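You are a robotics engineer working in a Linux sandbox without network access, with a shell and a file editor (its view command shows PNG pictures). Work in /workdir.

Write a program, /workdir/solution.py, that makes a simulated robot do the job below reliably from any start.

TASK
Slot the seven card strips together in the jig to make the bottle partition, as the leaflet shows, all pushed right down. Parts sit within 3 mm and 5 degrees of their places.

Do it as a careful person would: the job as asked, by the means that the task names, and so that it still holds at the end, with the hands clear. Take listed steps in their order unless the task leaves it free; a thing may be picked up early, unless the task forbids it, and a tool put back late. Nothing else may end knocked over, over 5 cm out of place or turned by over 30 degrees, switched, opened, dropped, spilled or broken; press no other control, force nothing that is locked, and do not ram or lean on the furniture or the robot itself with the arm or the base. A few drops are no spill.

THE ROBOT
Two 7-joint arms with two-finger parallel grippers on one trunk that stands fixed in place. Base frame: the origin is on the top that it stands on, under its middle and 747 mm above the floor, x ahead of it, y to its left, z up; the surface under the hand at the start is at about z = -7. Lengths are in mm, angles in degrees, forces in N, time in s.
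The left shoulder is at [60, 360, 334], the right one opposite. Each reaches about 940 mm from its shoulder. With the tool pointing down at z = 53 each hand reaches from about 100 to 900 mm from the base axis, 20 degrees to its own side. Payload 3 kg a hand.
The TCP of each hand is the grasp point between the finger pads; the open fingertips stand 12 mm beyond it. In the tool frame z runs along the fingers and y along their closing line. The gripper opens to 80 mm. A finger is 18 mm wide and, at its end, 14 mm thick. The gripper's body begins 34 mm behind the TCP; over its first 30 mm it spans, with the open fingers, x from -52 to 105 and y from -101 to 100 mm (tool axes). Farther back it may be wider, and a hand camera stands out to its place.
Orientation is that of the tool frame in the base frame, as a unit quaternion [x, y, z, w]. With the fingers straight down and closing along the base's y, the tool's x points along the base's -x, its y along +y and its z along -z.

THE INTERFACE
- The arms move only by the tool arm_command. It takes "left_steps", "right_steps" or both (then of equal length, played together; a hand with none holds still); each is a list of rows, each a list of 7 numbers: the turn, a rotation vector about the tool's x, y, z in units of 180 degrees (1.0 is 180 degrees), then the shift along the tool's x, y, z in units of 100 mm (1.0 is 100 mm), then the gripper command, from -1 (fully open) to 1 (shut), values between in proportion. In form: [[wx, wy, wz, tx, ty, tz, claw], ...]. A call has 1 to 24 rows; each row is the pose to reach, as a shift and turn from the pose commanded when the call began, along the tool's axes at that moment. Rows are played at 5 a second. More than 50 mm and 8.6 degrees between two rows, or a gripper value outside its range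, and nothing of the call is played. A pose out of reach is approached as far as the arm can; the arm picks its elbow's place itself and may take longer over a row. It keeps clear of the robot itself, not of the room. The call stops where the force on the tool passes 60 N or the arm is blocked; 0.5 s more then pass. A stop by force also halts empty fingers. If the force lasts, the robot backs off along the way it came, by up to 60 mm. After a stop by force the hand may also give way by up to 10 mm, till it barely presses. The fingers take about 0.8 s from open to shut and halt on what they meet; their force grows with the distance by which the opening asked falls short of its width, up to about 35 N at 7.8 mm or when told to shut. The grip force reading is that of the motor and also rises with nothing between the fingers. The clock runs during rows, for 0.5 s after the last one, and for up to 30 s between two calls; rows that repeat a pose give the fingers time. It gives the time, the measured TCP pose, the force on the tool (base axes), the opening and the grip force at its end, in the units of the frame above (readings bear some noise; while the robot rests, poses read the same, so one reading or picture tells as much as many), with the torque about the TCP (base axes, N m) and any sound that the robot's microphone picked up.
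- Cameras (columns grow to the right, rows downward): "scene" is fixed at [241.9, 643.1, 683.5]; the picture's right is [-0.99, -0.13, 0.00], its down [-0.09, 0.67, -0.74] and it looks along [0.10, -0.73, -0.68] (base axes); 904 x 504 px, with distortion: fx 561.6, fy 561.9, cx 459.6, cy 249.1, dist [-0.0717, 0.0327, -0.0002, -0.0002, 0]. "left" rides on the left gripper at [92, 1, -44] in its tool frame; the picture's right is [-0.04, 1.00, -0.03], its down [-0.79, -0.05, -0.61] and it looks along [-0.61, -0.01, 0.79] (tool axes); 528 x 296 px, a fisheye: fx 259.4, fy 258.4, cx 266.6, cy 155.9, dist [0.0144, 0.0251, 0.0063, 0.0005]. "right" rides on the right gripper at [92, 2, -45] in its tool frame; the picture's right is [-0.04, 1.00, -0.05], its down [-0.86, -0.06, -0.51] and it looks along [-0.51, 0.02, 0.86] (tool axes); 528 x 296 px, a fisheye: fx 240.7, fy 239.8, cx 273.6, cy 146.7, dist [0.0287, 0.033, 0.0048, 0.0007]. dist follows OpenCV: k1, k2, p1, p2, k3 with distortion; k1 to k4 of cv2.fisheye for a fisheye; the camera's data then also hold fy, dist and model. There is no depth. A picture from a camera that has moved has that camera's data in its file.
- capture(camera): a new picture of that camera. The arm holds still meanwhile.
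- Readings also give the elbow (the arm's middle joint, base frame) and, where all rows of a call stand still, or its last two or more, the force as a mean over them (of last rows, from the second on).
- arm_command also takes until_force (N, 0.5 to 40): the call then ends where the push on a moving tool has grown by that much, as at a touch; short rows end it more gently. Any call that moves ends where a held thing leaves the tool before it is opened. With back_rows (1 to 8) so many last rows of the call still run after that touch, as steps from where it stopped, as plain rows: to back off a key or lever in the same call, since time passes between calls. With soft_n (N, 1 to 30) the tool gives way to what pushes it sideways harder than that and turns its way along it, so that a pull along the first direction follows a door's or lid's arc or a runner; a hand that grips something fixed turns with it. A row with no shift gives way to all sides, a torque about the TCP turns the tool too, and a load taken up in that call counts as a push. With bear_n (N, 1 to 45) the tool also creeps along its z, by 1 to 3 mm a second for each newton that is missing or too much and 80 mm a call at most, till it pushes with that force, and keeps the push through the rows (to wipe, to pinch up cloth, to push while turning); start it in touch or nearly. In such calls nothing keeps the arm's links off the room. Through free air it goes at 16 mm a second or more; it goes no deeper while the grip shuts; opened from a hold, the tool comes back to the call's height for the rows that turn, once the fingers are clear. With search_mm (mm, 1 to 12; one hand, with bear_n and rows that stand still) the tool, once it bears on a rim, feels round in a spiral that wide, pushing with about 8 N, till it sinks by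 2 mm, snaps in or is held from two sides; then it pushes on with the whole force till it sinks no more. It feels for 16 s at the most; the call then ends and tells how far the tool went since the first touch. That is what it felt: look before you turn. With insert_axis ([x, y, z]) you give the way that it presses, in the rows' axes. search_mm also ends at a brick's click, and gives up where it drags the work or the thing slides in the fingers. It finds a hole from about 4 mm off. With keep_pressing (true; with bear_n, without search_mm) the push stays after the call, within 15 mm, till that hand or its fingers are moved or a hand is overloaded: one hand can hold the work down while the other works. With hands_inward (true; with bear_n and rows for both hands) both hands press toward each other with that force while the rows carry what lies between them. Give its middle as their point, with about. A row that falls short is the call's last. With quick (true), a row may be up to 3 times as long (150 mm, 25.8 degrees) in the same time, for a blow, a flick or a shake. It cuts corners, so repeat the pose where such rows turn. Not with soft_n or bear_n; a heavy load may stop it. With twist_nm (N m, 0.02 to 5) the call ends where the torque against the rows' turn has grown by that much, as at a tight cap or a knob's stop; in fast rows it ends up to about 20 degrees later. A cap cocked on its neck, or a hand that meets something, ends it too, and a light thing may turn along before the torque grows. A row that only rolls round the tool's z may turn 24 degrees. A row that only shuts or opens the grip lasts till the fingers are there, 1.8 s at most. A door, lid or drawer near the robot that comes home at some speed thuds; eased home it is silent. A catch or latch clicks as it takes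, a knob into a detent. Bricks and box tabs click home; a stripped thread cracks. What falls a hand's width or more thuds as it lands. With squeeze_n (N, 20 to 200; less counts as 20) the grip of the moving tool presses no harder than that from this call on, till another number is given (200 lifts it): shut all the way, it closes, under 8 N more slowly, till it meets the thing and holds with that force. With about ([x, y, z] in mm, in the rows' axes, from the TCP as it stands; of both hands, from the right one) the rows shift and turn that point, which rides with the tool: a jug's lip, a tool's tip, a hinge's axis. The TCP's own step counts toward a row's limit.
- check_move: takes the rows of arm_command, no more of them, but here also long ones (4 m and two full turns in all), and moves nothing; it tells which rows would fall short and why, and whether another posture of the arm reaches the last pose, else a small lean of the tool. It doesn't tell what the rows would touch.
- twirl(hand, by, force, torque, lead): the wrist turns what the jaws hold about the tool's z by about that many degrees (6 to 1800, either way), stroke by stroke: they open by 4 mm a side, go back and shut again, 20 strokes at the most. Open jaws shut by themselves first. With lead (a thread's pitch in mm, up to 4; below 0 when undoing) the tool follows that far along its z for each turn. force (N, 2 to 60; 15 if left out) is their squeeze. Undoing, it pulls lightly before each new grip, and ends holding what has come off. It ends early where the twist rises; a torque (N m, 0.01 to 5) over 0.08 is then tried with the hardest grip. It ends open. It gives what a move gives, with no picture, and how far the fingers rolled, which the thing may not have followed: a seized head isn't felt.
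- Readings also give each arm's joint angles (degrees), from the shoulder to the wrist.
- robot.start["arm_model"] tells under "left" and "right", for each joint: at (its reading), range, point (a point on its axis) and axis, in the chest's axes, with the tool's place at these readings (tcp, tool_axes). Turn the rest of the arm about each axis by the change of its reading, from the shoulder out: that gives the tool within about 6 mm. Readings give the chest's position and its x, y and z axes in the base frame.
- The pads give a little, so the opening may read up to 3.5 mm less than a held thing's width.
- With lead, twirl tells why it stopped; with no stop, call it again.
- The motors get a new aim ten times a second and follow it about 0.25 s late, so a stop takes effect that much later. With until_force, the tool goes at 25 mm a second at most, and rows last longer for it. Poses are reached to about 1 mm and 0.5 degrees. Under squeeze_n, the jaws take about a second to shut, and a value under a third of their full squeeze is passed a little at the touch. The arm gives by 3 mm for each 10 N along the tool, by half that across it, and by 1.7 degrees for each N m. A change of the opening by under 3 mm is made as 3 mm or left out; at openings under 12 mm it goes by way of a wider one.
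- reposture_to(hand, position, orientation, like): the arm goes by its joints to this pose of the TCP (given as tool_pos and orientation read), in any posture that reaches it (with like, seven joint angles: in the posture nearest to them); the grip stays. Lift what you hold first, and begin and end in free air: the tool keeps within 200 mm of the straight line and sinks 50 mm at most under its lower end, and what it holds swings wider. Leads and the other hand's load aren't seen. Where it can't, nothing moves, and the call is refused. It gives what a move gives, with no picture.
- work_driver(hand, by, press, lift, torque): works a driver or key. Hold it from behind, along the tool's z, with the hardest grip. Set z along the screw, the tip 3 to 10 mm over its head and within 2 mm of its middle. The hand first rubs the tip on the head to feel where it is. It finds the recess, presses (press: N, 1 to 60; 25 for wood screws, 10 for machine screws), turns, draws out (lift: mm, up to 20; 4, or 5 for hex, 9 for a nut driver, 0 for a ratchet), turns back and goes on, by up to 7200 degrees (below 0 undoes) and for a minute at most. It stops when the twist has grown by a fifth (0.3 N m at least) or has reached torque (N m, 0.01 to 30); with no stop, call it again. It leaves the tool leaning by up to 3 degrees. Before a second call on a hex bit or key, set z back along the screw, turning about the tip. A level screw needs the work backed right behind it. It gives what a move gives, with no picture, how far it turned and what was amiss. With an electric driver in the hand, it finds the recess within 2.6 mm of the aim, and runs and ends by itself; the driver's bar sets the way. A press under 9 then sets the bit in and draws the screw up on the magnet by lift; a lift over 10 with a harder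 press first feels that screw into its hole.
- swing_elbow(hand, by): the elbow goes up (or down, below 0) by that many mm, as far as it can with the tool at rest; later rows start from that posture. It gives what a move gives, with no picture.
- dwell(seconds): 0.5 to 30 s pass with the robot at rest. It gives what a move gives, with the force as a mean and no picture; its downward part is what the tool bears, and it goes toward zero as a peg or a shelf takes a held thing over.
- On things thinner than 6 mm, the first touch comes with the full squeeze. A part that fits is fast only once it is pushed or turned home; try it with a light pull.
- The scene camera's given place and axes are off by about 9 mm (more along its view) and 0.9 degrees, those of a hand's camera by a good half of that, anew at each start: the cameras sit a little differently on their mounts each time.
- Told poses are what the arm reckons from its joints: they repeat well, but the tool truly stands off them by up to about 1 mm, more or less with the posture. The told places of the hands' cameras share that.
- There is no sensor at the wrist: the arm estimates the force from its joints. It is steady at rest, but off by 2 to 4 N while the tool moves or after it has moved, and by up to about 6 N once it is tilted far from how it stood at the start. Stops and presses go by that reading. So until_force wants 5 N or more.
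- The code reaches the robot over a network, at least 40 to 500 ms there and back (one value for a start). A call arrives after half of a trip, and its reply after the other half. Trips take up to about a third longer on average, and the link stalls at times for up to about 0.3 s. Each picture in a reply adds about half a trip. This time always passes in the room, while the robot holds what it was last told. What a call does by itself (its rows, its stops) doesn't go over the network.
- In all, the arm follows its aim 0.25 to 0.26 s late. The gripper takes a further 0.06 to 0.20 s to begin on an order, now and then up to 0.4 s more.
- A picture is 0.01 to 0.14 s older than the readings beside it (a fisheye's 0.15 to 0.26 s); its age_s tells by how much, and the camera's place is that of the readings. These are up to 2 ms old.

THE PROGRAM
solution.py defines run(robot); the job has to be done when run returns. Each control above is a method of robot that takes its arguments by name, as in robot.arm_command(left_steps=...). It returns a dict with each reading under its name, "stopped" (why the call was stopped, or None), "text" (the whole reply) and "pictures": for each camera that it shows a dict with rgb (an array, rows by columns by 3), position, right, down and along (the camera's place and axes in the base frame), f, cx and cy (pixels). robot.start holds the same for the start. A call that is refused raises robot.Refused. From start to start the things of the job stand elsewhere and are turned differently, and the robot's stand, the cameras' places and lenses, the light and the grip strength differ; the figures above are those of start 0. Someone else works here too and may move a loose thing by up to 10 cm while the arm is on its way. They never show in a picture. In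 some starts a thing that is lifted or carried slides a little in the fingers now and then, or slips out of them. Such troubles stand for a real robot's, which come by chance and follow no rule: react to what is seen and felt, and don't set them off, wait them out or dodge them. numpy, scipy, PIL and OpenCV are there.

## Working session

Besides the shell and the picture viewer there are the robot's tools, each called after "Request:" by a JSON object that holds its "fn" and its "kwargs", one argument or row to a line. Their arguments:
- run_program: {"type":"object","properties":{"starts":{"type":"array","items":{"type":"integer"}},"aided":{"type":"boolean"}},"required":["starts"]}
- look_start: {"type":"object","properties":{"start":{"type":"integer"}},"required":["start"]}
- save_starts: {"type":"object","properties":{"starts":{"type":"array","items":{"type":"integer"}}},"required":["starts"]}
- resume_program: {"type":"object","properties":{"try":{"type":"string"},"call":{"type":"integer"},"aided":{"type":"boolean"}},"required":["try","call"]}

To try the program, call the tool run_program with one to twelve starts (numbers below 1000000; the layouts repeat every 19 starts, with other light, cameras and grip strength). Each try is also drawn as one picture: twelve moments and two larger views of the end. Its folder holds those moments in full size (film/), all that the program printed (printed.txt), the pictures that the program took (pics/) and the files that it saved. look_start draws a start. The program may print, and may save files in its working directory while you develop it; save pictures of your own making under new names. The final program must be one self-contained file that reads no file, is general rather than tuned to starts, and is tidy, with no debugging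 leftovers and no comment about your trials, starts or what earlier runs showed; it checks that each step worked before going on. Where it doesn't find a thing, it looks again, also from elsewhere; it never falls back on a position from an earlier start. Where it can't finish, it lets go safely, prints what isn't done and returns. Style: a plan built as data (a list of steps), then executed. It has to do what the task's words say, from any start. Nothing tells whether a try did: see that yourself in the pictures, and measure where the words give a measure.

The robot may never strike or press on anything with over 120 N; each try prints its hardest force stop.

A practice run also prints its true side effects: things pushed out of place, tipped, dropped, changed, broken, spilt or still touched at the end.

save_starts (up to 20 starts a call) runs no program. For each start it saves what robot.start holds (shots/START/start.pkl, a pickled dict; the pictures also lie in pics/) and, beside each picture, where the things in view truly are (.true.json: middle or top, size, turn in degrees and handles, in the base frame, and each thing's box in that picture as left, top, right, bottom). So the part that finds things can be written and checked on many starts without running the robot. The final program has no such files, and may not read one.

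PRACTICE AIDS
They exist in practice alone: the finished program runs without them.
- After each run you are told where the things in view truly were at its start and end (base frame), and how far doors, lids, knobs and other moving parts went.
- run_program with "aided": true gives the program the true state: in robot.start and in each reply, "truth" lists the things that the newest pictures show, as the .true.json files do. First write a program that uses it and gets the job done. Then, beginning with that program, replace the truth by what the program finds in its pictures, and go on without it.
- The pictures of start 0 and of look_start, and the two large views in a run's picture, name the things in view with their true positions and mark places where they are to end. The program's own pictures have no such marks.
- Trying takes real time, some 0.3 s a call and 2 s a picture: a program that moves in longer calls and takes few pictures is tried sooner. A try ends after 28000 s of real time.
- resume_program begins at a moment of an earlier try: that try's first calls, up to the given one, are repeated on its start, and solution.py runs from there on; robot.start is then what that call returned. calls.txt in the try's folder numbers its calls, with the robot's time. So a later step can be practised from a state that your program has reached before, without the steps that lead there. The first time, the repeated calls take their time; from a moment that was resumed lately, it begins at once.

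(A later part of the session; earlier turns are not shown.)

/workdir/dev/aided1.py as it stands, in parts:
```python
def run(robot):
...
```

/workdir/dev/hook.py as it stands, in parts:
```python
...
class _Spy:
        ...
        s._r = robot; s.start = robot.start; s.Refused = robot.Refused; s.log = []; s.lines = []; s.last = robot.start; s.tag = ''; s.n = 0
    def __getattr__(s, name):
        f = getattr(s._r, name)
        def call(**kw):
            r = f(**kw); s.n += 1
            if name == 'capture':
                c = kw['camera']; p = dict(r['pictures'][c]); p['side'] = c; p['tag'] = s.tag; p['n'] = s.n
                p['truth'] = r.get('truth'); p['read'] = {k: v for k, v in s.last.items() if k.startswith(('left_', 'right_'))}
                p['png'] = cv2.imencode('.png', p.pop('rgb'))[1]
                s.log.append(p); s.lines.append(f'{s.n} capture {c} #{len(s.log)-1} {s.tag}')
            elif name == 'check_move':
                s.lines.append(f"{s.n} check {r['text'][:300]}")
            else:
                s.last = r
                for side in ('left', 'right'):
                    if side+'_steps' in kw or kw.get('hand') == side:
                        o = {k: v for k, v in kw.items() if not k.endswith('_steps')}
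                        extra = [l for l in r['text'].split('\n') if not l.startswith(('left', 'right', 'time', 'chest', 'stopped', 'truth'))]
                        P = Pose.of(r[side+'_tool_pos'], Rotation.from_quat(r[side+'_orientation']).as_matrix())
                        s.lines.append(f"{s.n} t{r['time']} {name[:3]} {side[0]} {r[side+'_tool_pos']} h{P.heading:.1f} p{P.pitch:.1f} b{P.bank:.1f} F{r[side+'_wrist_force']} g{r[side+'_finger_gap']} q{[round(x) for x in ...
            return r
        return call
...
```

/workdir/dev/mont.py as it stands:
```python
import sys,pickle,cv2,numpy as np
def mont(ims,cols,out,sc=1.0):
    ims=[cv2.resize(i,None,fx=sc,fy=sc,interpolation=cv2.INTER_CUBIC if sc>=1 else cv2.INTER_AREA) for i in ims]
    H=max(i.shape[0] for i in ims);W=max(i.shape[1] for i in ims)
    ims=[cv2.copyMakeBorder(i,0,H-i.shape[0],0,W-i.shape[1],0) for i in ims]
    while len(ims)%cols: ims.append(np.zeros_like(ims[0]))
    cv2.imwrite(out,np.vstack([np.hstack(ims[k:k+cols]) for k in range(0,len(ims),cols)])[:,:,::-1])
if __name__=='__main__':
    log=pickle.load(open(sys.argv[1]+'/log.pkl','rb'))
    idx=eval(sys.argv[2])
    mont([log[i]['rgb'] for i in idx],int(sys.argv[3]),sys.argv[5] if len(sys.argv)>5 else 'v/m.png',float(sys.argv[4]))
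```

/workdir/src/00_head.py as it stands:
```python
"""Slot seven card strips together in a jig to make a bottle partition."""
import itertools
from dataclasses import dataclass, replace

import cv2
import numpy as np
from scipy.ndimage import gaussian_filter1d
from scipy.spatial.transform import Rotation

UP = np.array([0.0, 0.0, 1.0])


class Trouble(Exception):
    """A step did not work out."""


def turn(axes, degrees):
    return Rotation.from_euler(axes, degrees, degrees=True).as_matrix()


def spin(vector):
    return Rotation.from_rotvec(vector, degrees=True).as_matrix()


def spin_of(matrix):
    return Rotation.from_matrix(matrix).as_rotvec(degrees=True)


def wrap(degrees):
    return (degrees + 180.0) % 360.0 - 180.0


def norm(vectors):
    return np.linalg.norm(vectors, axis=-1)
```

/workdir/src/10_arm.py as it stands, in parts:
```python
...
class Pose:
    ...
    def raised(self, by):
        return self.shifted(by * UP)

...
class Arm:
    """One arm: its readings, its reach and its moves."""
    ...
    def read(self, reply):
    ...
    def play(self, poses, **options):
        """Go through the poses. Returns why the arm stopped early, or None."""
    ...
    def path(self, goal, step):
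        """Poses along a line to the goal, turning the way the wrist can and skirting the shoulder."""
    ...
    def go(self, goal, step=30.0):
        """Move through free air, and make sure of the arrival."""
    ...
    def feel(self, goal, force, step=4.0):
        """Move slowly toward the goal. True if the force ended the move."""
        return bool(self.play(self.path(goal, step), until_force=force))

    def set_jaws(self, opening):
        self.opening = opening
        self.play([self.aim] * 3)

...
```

```bash
cd /workdir; cat > dev/u.py <<'EOF'
import pickle,cv2,numpy as np,glob,sys
from mont import mont
def load(run):
    d=pickle.load(open(f'runs/{run}/log.pkl' if not run.startswith('runs') else run+'/log.pkl','rb'))
    if isinstance(d,list): return d
    for p in d['log']: p['rgb']=cv2.imdecode(p['png'],1)
    return d['log']
def lab(im,t):
    im=im.copy(); cv2.putText(im,t,(4,14),0,.45,(255,255,0),1); return im
if __name__=='__main__':
    L=load(sys.argv[1]); idx=eval(sys.argv[2])
    mont([lab(L[i]['rgb'],f"{i} {L[i]['tag']}") for i in idx],int(sys.argv[3]),sys.argv[5] if len(sys.argv)>5 else 'v/m1.png',float(sys.argv[4]))
EOF
sed -n '/plan short 3/,$p' runs/007_start1/trace.txt | sed 's/ q\[[^]]*\]//' | cut -c1-170; python3 - <<'EOF'
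import sys; sys.path.insert(0,'dev')
from u import *
L=load('007_start1')
for i,p in enumerate(L):
    if i>len(L)-10: print(i,p['tag'],[(t['centre'],t['tilt']) for t in p['truth'] if 'short' in t['name']])
EOF
python3 dev/u.py 007_start1 "[-7,-6,-5,-4,-2,-1]" 3 1.1
```

```text
   # plan short 3 right 0 0 -18 0 strain 0.0
93 t135.6 arm r [322.5, -142.2, 166.4] h93.0 p14.9 b0.1 F[-2.1, -1.3, 0.4] g80.0   
94 capture right #33 rack0
95 t137.8 arm r [343.5, -149.8, 165.5] h48.0 p14.9 b-0.1 F[-1.8, -1.4, 0.2] g80.0   
96 capture right #34 rack0
97 t140.1 arm r [375.1, -169.7, 158.1] h3.1 p25.3 b-0.0 F[-3.7, -0.9, -0.5] g80.0   
98 capture right #35 rack0
99 t141.7 arm r [303.7, -126.5, 128.1] h3.2 p-0.1 b-0.1 F[-0.3, -1.2, -0.8] g15.4   
100 capture right #36 hover3
101 t143.0 arm r [303.6, -125.4, 73.0] h3.2 p0.0 b-0.1 F[-2.0, -1.9, -0.5] g15.4   
102 t145.0 arm r [303.5, -125.9, 48.1] h3.2 p0.0 b-0.1 F[-1.6, -2.2, 0.5] g15.4 {'until_force': 10}  
103 t146.5 arm r [303.5, -125.9, 48.1] h3.2 p0.0 b-0.1 F[-1.6, -2.2, 0.4] g1.8   
104 capture right #37 gripped
   # inhand gripped [-0.1 -0.1 -0.1] tilt 0 yaw -0.2 [1.0, 53.0] gap 1.8
105 t148.6 arm r [303.5, -125.4, 127.9] h2.7 p-0.0 b0.1 F[-1.5, -0.6, -0.8] g0.9   
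106 capture right #38 lifted
   # inhand lifted [ -3.1  -0.3 -14.9] tilt 9 yaw 0.3 [57.0, 128.0] gap 0.9
107 t150.6 arm r [293.8, 49.6, 128.1] h2.7 p0.0 b0.0 F[-2.2, -2.1, -0.5] g0.9   
108 t151.6 arm r [293.8, 49.4, 110.3] h2.7 p-0.2 b0.1 F[-1.1, -1.5, 3.1] g0.9   
109 capture right #39 over
   # inhand over [ -2.4  -0.1 -14.3] tilt 8 yaw 0.3 [40.0, 109.0] gap 0.9
110 t155.6 arm r [293.0, 50.4, 63.3] h3.1 p-0.2 b0.1 F[-2.7, -1.6, 1.8] g1.1 {'until_force': 28} stopped in row 17 (right hand): the force on the tool changed by as much 
   # end height [-0.8  0.9 11.6]
111 t156.9 arm r [294.0, 49.3, 63.1] h3.1 p0.2 b0.0 F[-1.5, -1.3, 0.6] g13.9   
112 t158.3 arm r [293.8, 49.0, 127.9] h3.1 p0.2 b0.0 F[-1.0, -1.3, -1.3] g13.9   
113 capture right #40 placed
   # plan short 2 right 0 0 18 0 strain 0.0
114 t160.6 arm r [341.0, -155.4, 127.4] h3.0 p0.2 b0.1 F[-0.4, -0.8, 0.5] g16.9   
115 capture right #41 hover2
116 t161.9 arm r [340.5, -155.4, 72.8] h3.1 p0.2 b0.0 F[-1.4, -0.9, 0.9] g16.9   
117 t163.8 arm r [340.2, -154.9, 47.5] h3.1 p0.2 b0.0 F[-1.8, -0.4, -0.7] g16.9 {'until_force': 10}  
118 t165.2 arm r [340.2, -154.9, 47.5] h3.1 p0.2 b0.0 F[-1.7, -0.4, -0.8] g1.8   
119 capture right #42 gripped
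   # inhand gripped [ 0.4 -0.2  0.5] tilt 0 yaw -0.1 [1.0, 53.0] gap 1.8
120 t167.1 arm r [340.7, -155.0, 128.8] h3.1 p0.2 b0.1 F[-0.3, -1.6, 0.1] g0.0  stopped in row 7 (right hand): the held thing left the tool; the commanded pose is now the
34 rack0 [([321.0, -125.0, 27.0], 0), ([323.0, -156.0, 27.0], 0), ([324.0, -188.0, 27.0], 0), ([326.0, -219.0, 27.0], 0)]
35 rack0 [([321.0, -125.0, 27.0], 0), ([323.0, -156.0, 27.0], 0), ([324.0, -188.0, 27.0], 0), ([326.0, -219.0, 27.0], 0)]
36 hover3 [([321.0, -125.0, 27.0], 0), ([323.0, -156.0, 27.0], 0), ([324.0, -188.0, 27.0], 0), ([326.0, -219.0, 27.0], 0)]
37 gripped [([321.0, -125.0, 27.0], 0), ([323.0, -156.0, 27.0], 0), ([324.0, -188.0, 27.0], 0), ([326.0, -219.0, 27.0], 0)]
38 lifted [([318.0, -125.0, 92.0], 9), ([323.0, -156.0, 27.0], 0), ([324.0, -188.0, 27.0], 0), ([326.0, -219.0, 27.0], 0)]
39 over [([309.0, 50.0, 75.0], 8), ([323.0, -156.0, 27.0], 0), ([324.0, -188.0, 27.0], 0), ([326.0, -219.0, 27.0], 0)]
40 placed [([311.0, 51.0, 31.0], 0), ([323.0, -156.0, 27.0], 0), ([324.0, -188.0, 27.0], 0), ([326.0, -219.0, 27.0], 0)]
41 hover2 [([311.0, 51.0, 31.0], 0), ([323.0, -156.0, 27.0], 0), ([324.0, -188.0, 27.0], 0), ([326.0, -219.0, 27.0], 0)]
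42 gripped [([311.0, 51.0, 31.0], 0), ([323.0, -156.0, 27.0], 0), ([324.0, -188.0, 27.0], 0), ([326.0, -219.0, 27.0], 0)]
```

View /workdir/v/m1.png

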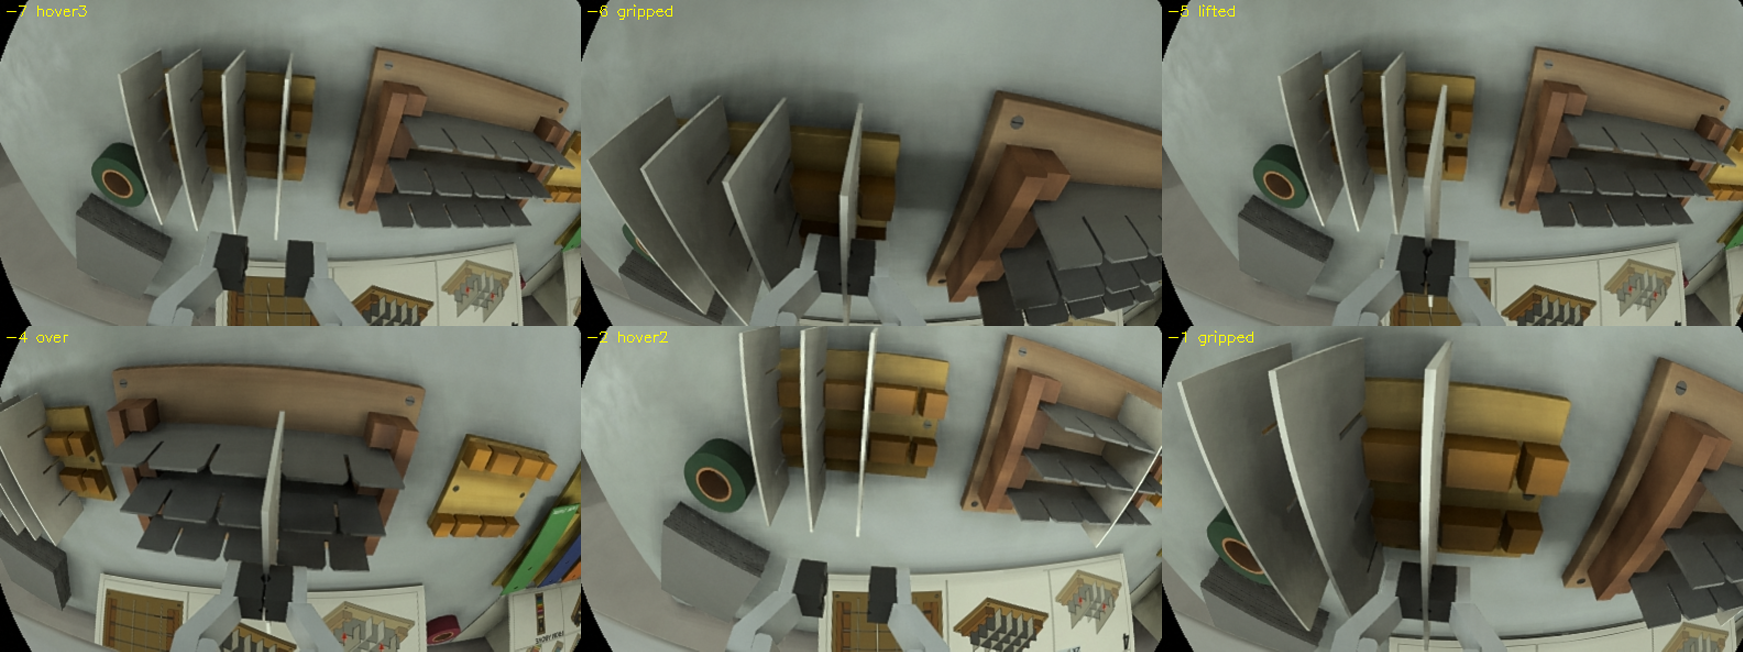

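```bash
cd /workdir; for r in 1 5 18; do grep "inhand" runs/007_start$r/trace.txt | grep -v over | awk '{print $NF}' | paste -sd' '; done; python3 - <<'EOF'
import sys; sys.path.insert(0,'dev')
from u import *
for r in (1,5,18):
    L=load(f'007_start{r}')
    print([p['read'][p['side']+'_grip_force'] for p in L if p['tag'] in('gripped','lifted')])
EOF
cat > dev/e6.py <<'EOF'

def run(robot):
    a=Arm(robot,'right'); a.opening=0
    p0=a.aim
    def inhand():
        ts=[t for t in robot.capture(camera='right')['truth'] if 'strip' in t['name']]
        t = min(ts, key=lambda t: norm(t['centre']-a.pose.at))
        print(round(a.pose.at[2]-p0.at[2],1),(turn('z', a.pose.heading).T @ (t['centre']-a.pose.at)).round(1),t['tilt'],a.force,a.gap,robot.last['right_grip_force'],robot.last['time'])
    for z in (0,3,6,10,15,20,30,40,50,60,70,80,80,80):
        a.play(a.path(p0.raised(z),5)); inhand()
EOF
cat src/00_head.py src/10_arm.py dev/e6.py dev/hook.py > solution.py
```

```text
1.3 1.3 1.8 1.8 1.2 1.2 1.8 0.9 1.8
1.9 1.9 1.9 1.9 1.9 1.9 1.9 1.9 1.9 1.9 1.9 1.9 1.9 1.9
0.9 0.9 0.9 0.9 0.9 0.9 0.9 0.9 0.9 0.9 0.9 0.9 0.9 0.9
[32.6, 33.6, 32.6, 33.4, 33.5, 33.3, 33.1, 32.9, 33.6]
[29.8, 29.6, 30.3, 29.8, 29.4, 29.6, 30.0, 30.0, 29.8, 29.9, 30.1, 30.1, 30.2, 30.2]
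[58.1, 57.7, 58.1, 58.2, 58.4, 58.4, 58.2, 57.9, 58.2, 58.0, 57.9, 57.6, 58.1, 57.7]
```

Request:
{"fn": "resume_program", "kwargs": {
  "try": "007_start1",
  "call": 103,
  "aided": true
}}

```text
start 1: the program ran to its end; ended at 147 s after 0 calls; force stops 0; side effects: part short is still touched; picture: runs/008_start1/film.png
truly, at the start (base frame, mm): long strip middle [299.0, 264.0, 27.0], turned 3.0 degrees; long strip middle [305.0, 233.0, 27.0], turned 4.0 degrees; long strip middle [303.0, 201.0, 27.0], turned 3.0 degrees; short strip middle [321.0, -125.0, 27.0], turned 3.0 degrees; short strip middle [323.0, -156.0, 27.0], turned 3.0 degrees; short strip middle [324.0, -188.0, 27.0], turned 3.0 degrees; short strip middle [326.0, -219.0, 27.0], turned 3.0 degrees; leaflet middle [577.0, 38.0, 128.0], turned -80.0 degrees; spine cloth roll middle [573.0, 334.0, 7.0], turned -130.0 degrees; cut board pile middle [551.0, -345.0, 13.0], turned -29.0 degrees; green swatch middle [373.0, 366.0, 13.0], turned -73.0 degrees; spine cloth roll middle [388.0, -280.0, 7.0], turned -91.0 degrees; blue swatch middle [351.0, 452.0, 13.0], turned -78.0 degrees; purple swatch middle [212.0, 369.0, 13.0], turned -87.0 degrees; orange swatch middle [364.0, 526.0, 13.0], turned -82.0 degrees; leaflet middle [558.0, 627.0, 128.0], turned -87.0 degrees
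truly, at the end (base frame, mm): long strip middle [277.0, 31.0, 31.0], turned 93.0 degrees; long strip middle [312.0, 32.0, 31.0], turned 93.0 degrees; long strip middle [348.0, 34.0, 31.0], turned 93.0 degrees; short strip middle [321.0, -125.0, 27.0], turned 3.0 degrees; short strip middle [323.0, -156.0, 27.0], turned 3.0 degrees; short strip middle [324.0, -188.0, 27.0], turned 3.0 degrees; short strip middle [326.0, -219.0, 27.0], turned 3.0 degrees; spine cloth roll middle [388.0, -280.0, 7.0], turned -91.0 degrees; leaflet middle [577.0, 38.0, 128.0], turned -80.0 degrees; leaflet middle [558.0, 627.0, 128.0], turned -87.0 degrees; cut board pile middle [551.0, -345.0, 13.0], turned -29.0 degrees; orange swatch middle [364.0, 526.0, 13.0], turned -82.0 degrees; blue swatch middle [351.0, 452.0, 13.0], turned -78.0 degrees; red swatch middle [214.0, 521.0, 13.0], turned -87.0 degrees; green swatch middle [373.0, 366.0, 13.0], turned -73.0 degrees; cream swatch middle [196.0, 444.0, 13.0], turned -87.0 degrees
Traceback (most recent call last):
  File "solution.py", line 250, in run
    _run(spy)
    ~~~~^^^^^
  File "solution.py", line 211, in run
    a=Arm(robot,'right'); a.opening=0
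  File "solution.py", line 86, in __init__
    picture = start["pictures"][side]
              ~~~~~~~~~~~~~~~~~^^^^^^
KeyError: 'right'

real 0 cpu 0
```

```bash
cd /workdir; python3 - <<'EOF'
s=open('dev/hook.py').read()
s=s.replace("    def __getattr__(s, name):","""        if 'left' not in s.start.get('pictures', {}) or 'right' not in s.start['pictures']:
            s.start = dict(s.start); s.start['pictures'] = {c: robot.capture(camera=c)['pictures'][c] for c in ('left', 'right', 'scene')}
    def __getattr__(s, name):""")
open('dev/hook.py','w').write(s)
EOF
cat src/00_head.py src/10_arm.py dev/e6.py dev/hook.py > solution.py
```

```text
(no output)
```

Request:
{"fn": "resume_program", "kwargs": {
  "try": "007_start1",
  "call": 103,
  "aided": true
}}

```text
start 1: the program ran to its end; ended at 162 s after 31 calls; force stops 0; side effects: part short is still touched; picture: runs/009_start1/film.png
truly, at the start (base frame, mm): long strip middle [299.0, 264.0, 27.0], turned 3.0 degrees; long strip middle [305.0, 233.0, 27.0], turned 4.0 degrees; long strip middle [303.0, 201.0, 27.0], turned 3.0 degrees; short strip middle [321.0, -125.0, 27.0], turned 3.0 degrees; short strip middle [323.0, -156.0, 27.0], turned 3.0 degrees; short strip middle [324.0, -188.0, 27.0], turned 3.0 degrees; short strip middle [326.0, -219.0, 27.0], turned 3.0 degrees; leaflet middle [577.0, 38.0, 128.0], turned -80.0 degrees; spine cloth roll middle [573.0, 334.0, 7.0], turned -130.0 degrees; cut board pile middle [551.0, -345.0, 13.0], turned -29.0 degrees; green swatch middle [373.0, 366.0, 13.0], turned -73.0 degrees; spine cloth roll middle [388.0, -280.0, 7.0], turned -91.0 degrees; blue swatch middle [351.0, 452.0, 13.0], turned -78.0 degrees; purple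 swatch middle [212.0, 369.0, 13.0], turned -87.0 degrees; orange swatch middle [364.0, 526.0, 13.0], turned -82.0 degrees; leaflet middle [558.0, 627.0, 128.0], turned -87.0 degrees
truly, at the end (base frame, mm): long strip middle [277.0, 31.0, 31.0], turned 93.0 degrees; long strip middle [312.0, 32.0, 31.0], turned 93.0 degrees; long strip middle [348.0, 34.0, 31.0], turned 93.0 degrees; short strip middle [321.0, -125.0, 107.0], turned 3.0 degrees; short strip middle [323.0, -156.0, 27.0], turned 3.0 degrees; short strip middle [324.0, -188.0, 27.0], turned 3.0 degrees; short strip middle [326.0, -219.0, 27.0], turned 3.0 degrees; spine cloth roll middle [388.0, -280.0, 7.0], turned -91.0 degrees; leaflet middle [577.0, 38.0, 128.0], turned -80.0 degrees; leaflet middle [558.0, 627.0, 128.0], turned -87.0 degrees; orange swatch middle [364.0, 526.0, 13.0], turned -82.0 degrees; cut board pile middle [551.0, -345.0, 13.0], turned -29.0 degrees; blue swatch middle [351.0, 452.0, 13.0], turned -78.0 degrees; red swatch middle [214.0, 521.0, 13.0], turned -87.0 degrees; green swatch middle [373.0, 366.0, 13.0], turned -73.0 degrees; title cover middle [176.0, 693.0, 13.0], turned -87.0 degrees
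0.0 [ 17.5  -0.2 -21.1] 0 [-1.6 -2.2  0.4] 1.8 33.0 147.6
2.5 [ 17.6  -0.3 -20.6] 0 [-1.9 -1.8 -0.4] 1.8 33.4 148.6
5.8 [ 17.8   0.  -20.9] 0 [-1.2 -2.  -1.7] 1.8 33.2 149.4
9.9 [ 16.6  -0.1 -21. ] 0 [-2.1 -1.5 -1.3] 1.8 33.0 150.4
14.8 [ 17.8  -0.5 -20.9] 0 [-2.2 -1.3 -0.3] 1.8 33.1 151.4
19.7 [ 17.6  -0.2 -20.8] 0 [-2.  -0.3 -1.3] 1.8 33.3 152.5
29.8 [ 17.3  -0.3 -20.9] 0 [-1.6 -2.2 -0.6] 1.8 33.2 153.8
40.3 [ 17.4  -0.4 -20.4] 0 [-1.5 -1.3 -0.8] 1.8 33.6 155.0
50.0 [ 17.1  -0.4 -21.1] 0 [-1.3 -1.5  0.8] 1.8 33.2 156.1
60.0 [ 17.3  -0.1 -20.1] 0 [-0.1 -1.4 -0.7] 1.8 32.9 157.3
70.1 [ 17.7  -0.5 -20.2] 0 [ 0.2 -2.2 -1.1] 1.8 32.7 158.6
79.9 [ 17.5  -0.3 -20. ] 0 [ 0.3 -1.5 -0.3] 1.8 33.4 159.7
79.7 [ 17.6  -0.3 -20.8] 0 [ 0.3 -1.5 -0.3] 1.8 32.6 160.5
79.7 [ 17.6  -0.3 -20.8] 0 [ 0.2 -1.6 -0.3] 1.8 33.4 161.4
real 28 cpu 0
```

```bash
cd /workdir; cat > dev/e6.py <<'EOF'

def run(robot):
    a=Arm(robot,'right'); a.opening=0
    p0=a.aim
    def inhand(tag=''):
        ts=[t for t in robot.capture(camera='right')['truth'] if 'strip' in t['name']]
        t = min(ts, key=lambda t: norm(t['centre']-a.pose.at))
        print(tag,round(a.pose.at[2]-p0.at[2],1),(turn('z', a.pose.heading).T @ (t['centre']-a.pose.at)).round(1),t['tilt'],a.force,a.gap,robot.last['right_grip_force'],robot.last['time'])
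    for step in (15,15,30):
        for z in (80,):
            print(a.play(a.path(p0.raised(z),step))); inhand(step)
        a.go(p0.raised(25)); a.feel(p0,25); inhand('down')
        a.set_jaws(16); a.go(p0); a.set_jaws(0); inhand('regrip')
EOF
cat src/00_head.py src/10_arm.py dev/e6.py dev/hook.py > solution.py
```

```text
(no output)
```

Request:
{"fn": "resume_program", "kwargs": {
  "try": "007_start1",
  "call": 103,
  "aided": true
}}

```text
start 1: the program ran to its end; ended at 173 s after 30 calls; force stops 0; side effects: part short is still touched; picture: runs/010_start1/film.png
truly, at the start (base frame, mm): long strip middle [299.0, 264.0, 27.0], turned 3.0 degrees; long strip middle [305.0, 233.0, 27.0], turned 4.0 degrees; long strip middle [303.0, 201.0, 27.0], turned 3.0 degrees; short strip middle [321.0, -125.0, 27.0], turned 3.0 degrees; short strip middle [323.0, -156.0, 27.0], turned 3.0 degrees; short strip middle [324.0, -188.0, 27.0], turned 3.0 degrees; short strip middle [326.0, -219.0, 27.0], turned 3.0 degrees; leaflet middle [577.0, 38.0, 128.0], turned -80.0 degrees; spine cloth roll middle [573.0, 334.0, 7.0], turned -130.0 degrees; cut board pile middle [551.0, -345.0, 13.0], turned -29.0 degrees; green swatch middle [373.0, 366.0, 13.0], turned -73.0 degrees; spine cloth roll middle [388.0, -280.0, 7.0], turned -91.0 degrees; blue swatch middle [351.0, 452.0, 13.0], turned -78.0 degrees; purple swatch middle [212.0, 369.0, 13.0], turned -87.0 degrees; orange swatch middle [364.0, 526.0, 13.0], turned -82.0 degrees; leaflet middle [558.0, 627.0, 128.0], turned -87.0 degrees
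truly, at the end (base frame, mm): long strip middle [277.0, 31.0, 31.0], turned 93.0 degrees; long strip middle [312.0, 32.0, 31.0], turned 93.0 degrees; long strip middle [348.0, 34.0, 31.0], turned 93.0 degrees; short strip middle [321.0, -125.0, 27.0], turned 3.0 degrees; short strip middle [323.0, -156.0, 27.0], turned 3.0 degrees; short strip middle [324.0, -188.0, 27.0], turned 3.0 degrees; short strip middle [326.0, -219.0, 27.0], turned 3.0 degrees; spine cloth roll middle [388.0, -280.0, 7.0], turned -91.0 degrees; leaflet middle [577.0, 38.0, 128.0], turned -80.0 degrees; leaflet middle [558.0, 627.0, 128.0], turned -87.0 degrees; cut board pile middle [551.0, -345.0, 13.0], turned -29.0 degrees; orange swatch middle [364.0, 526.0, 13.0], turned -82.0 degrees; blue swatch middle [351.0, 452.0, 13.0], turned -78.0 degrees; red swatch middle [214.0, 521.0, 13.0], turned -87.0 degrees; green swatch middle [373.0, 366.0, 13.0], turned -73.0 degrees; title cover middle [176.0, 693.0, 13.0], turned -87.0 degrees
None
15 79.7 [ 17.7  -0.1 -20.8] 0 [-1.6 -0.8 -1. ] 1.8 33.0 148.6
down 0.1 [ 17.3  -0.3 -20.2] 0 [-1.8 -1.   1.6] 1.8 33.0 151.8
regrip -0.1 [ 17.4  -0.3 -21. ] 0 [-1.5 -1.1  1.4] 1.8 32.4 155.6
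None
15 79.8 [ 17.    0.6 -20.9] 0 [ 0.9 -1.7 -0.9] 1.8 33.0 157.4
down 0.3 [ 17.3  -0.4 -20.4] 0 [ 0.4 -1.   1.6] 1.8 32.7 160.7
regrip 0.1 [ 17.4  -0.4 -21.2] 0 [ 0.2 -1.   1.9] 1.8 33.1 164.7
None
30 79.8 [ 17.5  -0.4 -20.9] 0 [-0.3 -2.1 -0.7] 1.8 33.1 165.9
down 0.1 [ 17.5  -0.1 -20.2] 0 [-0.1 -0.5  0.2] 1.8 32.7 169.2
regrip 0.1 [ 17.5   0.  -21.2] 0 [-0.2 -0.4  0.3] 1.8 32.7 173.0
real 32 cpu 0
```

View /workdir/runs/007_start1/film.png

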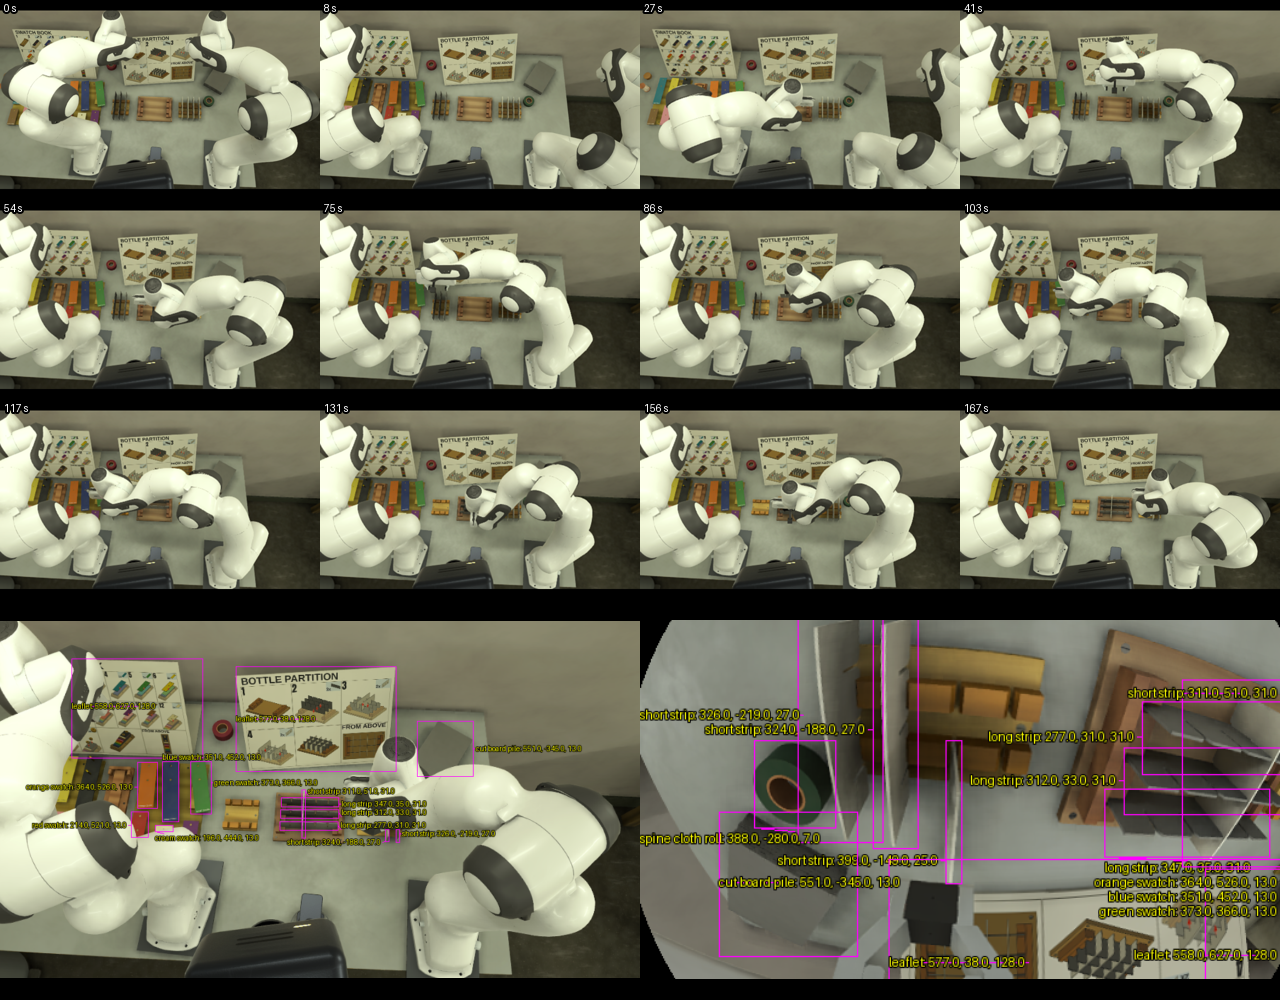

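```bash
cd /workdir; cat > dev/tr.py <<'EOF'
import sys,re; sys.path.insert(0,'dev')
from u import *
from scipy.spatial.transform import Rotation as R
run=sys.argv[1]; L=load(run)
m=re.search(r'# jig \[(.*?)\] (\S+) (\S+)',open(f'runs/{run}/trace.txt').read())
J=np.array(m[1].split(),float); M=R.from_euler('z',float(m[2]),degrees=True).as_matrix(); s=float(m[3])
for i,p in enumerate(L):
    if p['tag'] in sys.argv[2:]:
        o=[]
        for t in p['truth']:
            q=M.T@(t['centre']-J)-[0,0,28*s]
            if 'strip' in t['name'] and abs(q[1])<125: o.append('%s(%.0f %.0f %.0f t%d)'%(t['name'][0],*q,t['tilt']))
        print(i,p['tag'],' '.join(o))
EOF
python3 dev/tr.py 007_start5 over placed; python3 dev/tr.py 007_start18 over placed; grep -E "until_force': (28|10)} stop" runs/007_start5/trace.txt runs/007_start18/trace.txt | cut -c1-170
```

```text
20 over l(38 0 31 t0)
21 placed l(38 0 -0 t0)
25 over l(38 0 -0 t0) l(-0 -0 30 t0)
26 placed l(38 0 -0 t0) l(-1 2 10 t6)
33 over l(38 0 -0 t0) l(-37 0 30 t0) l(-1 2 10 t6)
34 placed l(38 0 -0 t0) l(-38 2 10 t7) l(-1 2 10 t6)
41 over l(38 0 -0 t0) l(-38 2 10 t7) l(-1 2 10 t6) s(1 19 62 t0)
42 placed l(38 0 -0 t0) l(-38 2 11 t6) l(-1 2 10 t7) s(1 18 37 t3)
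46 over l(38 0 -0 t0) l(-38 2 9 t6) l(0 2 10 t7) s(1 19 36 t3) s(0 -19 61 t0)
47 placed l(39 0 -0 t2) l(-36 -0 -0 t3) l(1 -0 -0 t2) s(3 17 30 t3) s(0 -19 1 t0)
51 over l(38 0 -0 t0) l(-37 0 -0 t1) l(1 1 -0 t0) s(1 27 28 t71) s(-0 -19 2 t1) s(0 56 62 t0)
52 placed l(38 0 -0 t1) l(-37 -1 -0 t1) l(1 -0 -0 t1) s(1 25 29 t90) s(0 -19 2 t1) s(0 56 20 t0)
56 over l(38 0 -0 t1) l(-37 -1 -0 t1) l(1 -0 -0 t1) s(1 25 29 t90) s(0 -19 2 t1) s(0 56 20 t0) s(-0 -58 62 t0)
57 placed l(39 0 -0 t2) l(-37 0 -0 t2) l(1 -0 -0 t2) s(1 25 29 t89) s(0 -19 1 t0) s(1 56 20 t1) s(-0 -57 -0 t0)
20 over l(36 0 29 t0)
21 placed l(36 0 0 t0)
25 over l(36 0 0 t0) l(-0 0 29 t0)
26 placed l(36 0 0 t0) l(1 -1 0 t0)
30 over l(-35 0 30 t0) l(36 0 0 t0) l(1 -1 0 t0)
31 placed l(-35 0 0 t0) l(36 0 0 t0) l(1 -1 0 t0)
35 over l(-35 0 0 t0) l(36 0 0 t0) l(1 -1 0 t0) s(-1 18 57 t0)
36 placed l(-36 -1 0 t3) l(35 -0 0 t3) l(-0 0 0 t3) s(-2 17 18 t5)
43 over l(-36 -1 3 t3) l(35 -1 6 t5) l(-0 -1 3 t3) s(1 -17 57 t0) s(-2 16 22 t8)
44 placed l(-34 0 0 t2) l(37 -1 0 t2) l(1 0 0 t2) s(2 -17 44 t0) s(1 18 14 t4)
48 over l(-34 0 0 t2) l(37 -1 0 t2) l(1 0 0 t2) s(-0 53 59 t0) s(2 -17 44 t0) s(1 18 14 t4)
49 placed l(-34 0 0 t3) l(37 -1 0 t1) l(1 0 0 t2) s(1 54 45 t1) s(2 -17 44 t0) s(2 18 14 t4)
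53 over l(-34 -2 7 t6) l(37 -2 7 t6) l(1 -2 7 t5) s(2 30 44 t71) s(3 -43 31 t95) s(1 15 23 t8) s(-0 -53 57 t0)
54 placed l(-35 -2 5 t5) l(37 -2 6 t5) l(1 -2 4 t4) s(2 31 42 t70) s(1 -43 30 t94) s(1 16 21 t7) s(-1 -118 -9 t75)
runs/007_start5/trace.txt:58 t95.8 arm r [392.9, -385.0, 54.3] h-77.0 p10.1 b0.0 F[-2.2, 0.6, 3.7] g1.9 q[-32, 9, 28, 163, 25, 13, 48] {'until_force': 10} stopped in row 
runs/007_start5/trace.txt:73 t117.0 arm r [356.3, -393.5, 73.6] h-76.6 p19.7 b0.1 F[-0.6, -0.3, 1.1] g1.9 q[-30, 1, 21, 166, 42, 27, 28] {'until_force': 10} stopped in ro
runs/007_start5/trace.txt:100 t162.2 arm l [310.9, -366.1, 75.3] h-77.1 p-8.0 b-0.2 F[-0.4, 1.0, 0.6] g1.9 q[59, 56, 17, 75, -18, 44, 2] {'until_force': 10} stopped in ro
runs/007_start5/trace.txt:125 t201.4 arm r [372.2, -370.8, 88.5] h13.1 p9.8 b-0.1 F[2.1, 0.6, 3.3] g1.9 q[-2, -2, 0, 165, -6, 26, -9] {'until_force': 28} stopped in row 1
runs/007_start5/trace.txt:140 t222.9 arm r [379.0, -407.8, 55.6] h13.1 p9.9 b0.1 F[-0.5, 1.2, 7.1] g1.9 q[-5, 7, -4, 163, -9, 20, -13] {'until_force': 28} stopped in row 
runs/007_start5/trace.txt:155 t244.8 arm r [362.4, -333.9, 74.9] h13.1 p9.8 b-0.1 F[-2.3, 0.6, 8.1] g1.9 q[2, 0, 3, 166, -4, 23, -4] {'until_force': 28} stopped in row 14
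runs/007_start5/trace.txt:170 t268.1 arm r [387.5, -444.6, 53.6] h13.2 p0.0 b0.0 F[-0.8, -1.7, 2.9] g1.9 q[-9, 9, -4, 166, 6, 6, -32] {'until_force': 28} stopped in row 1
runs/007_start18/trace.txt:57 t100.3 arm l [306.8, 16.7, 49.6] h-103.1 p0.2 b-0.0 F[1.5, 0.2, -0.3] g0.9 q[23, 19, 25, 149, -31, 16, -26] {'until_force': 10} stopped in r
runs/007_start18/trace.txt:72 t123.8 arm l [272.4, 24.7, 49.6] h-103.0 p-0.1 b0.2 F[1.4, -1.2, 1.6] g0.9 q[25, 17, 25, 154, -34, 13, -21] {'until_force': 10} stopped in r
runs/007_start18/trace.txt:87 t147.6 arm l [237.9, 33.1, 48.9] h-103.0 p0.2 b-0.0 F[0.0, 1.0, -0.1] g0.9 q[24, 15, 28, 157, -38, 12, -14] {'until_force': 10} stopped in r
runs/007_start18/trace.txt:102 t170.7 arm l [259.4, 45.6, 72.0] h-12.6 p-0.6 b-0.1 F[4.0, -0.3, 0.9] g0.9 q[22, 9, 30, 160, -22, 13, 61] {'until_force': 28} stopped in ro
runs/007_start18/trace.txt:129 t213.1 arm r [252.1, 11.8, 93.5] h-12.9 p0.2 b-0.1 F[3.3, -0.4, 2.8] g0.9 q[66, 8, -3, 153, 2, 20, 74] {'until_force': 28} stopped in row 8
runs/007_start18/trace.txt:144 t233.7 arm r [302.2, 72.7, 93.8] h-13.2 p0.7 b-0.2 F[0.5, -1.7, 3.6] g0.9 q[62, 17, -1, 138, 2, 26, 72] {'until_force': 28} stopped in row 
runs/007_start18/trace.txt:159 t253.5 arm r [278.0, -31.1, 106.2] h-13.0 p-0.3 b0.0 F[1.3, -0.1, 0.5] g0.9 q[58, 3, -1, 157, -1, 20, 70] {'until_force': 28} stopped in ro
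```

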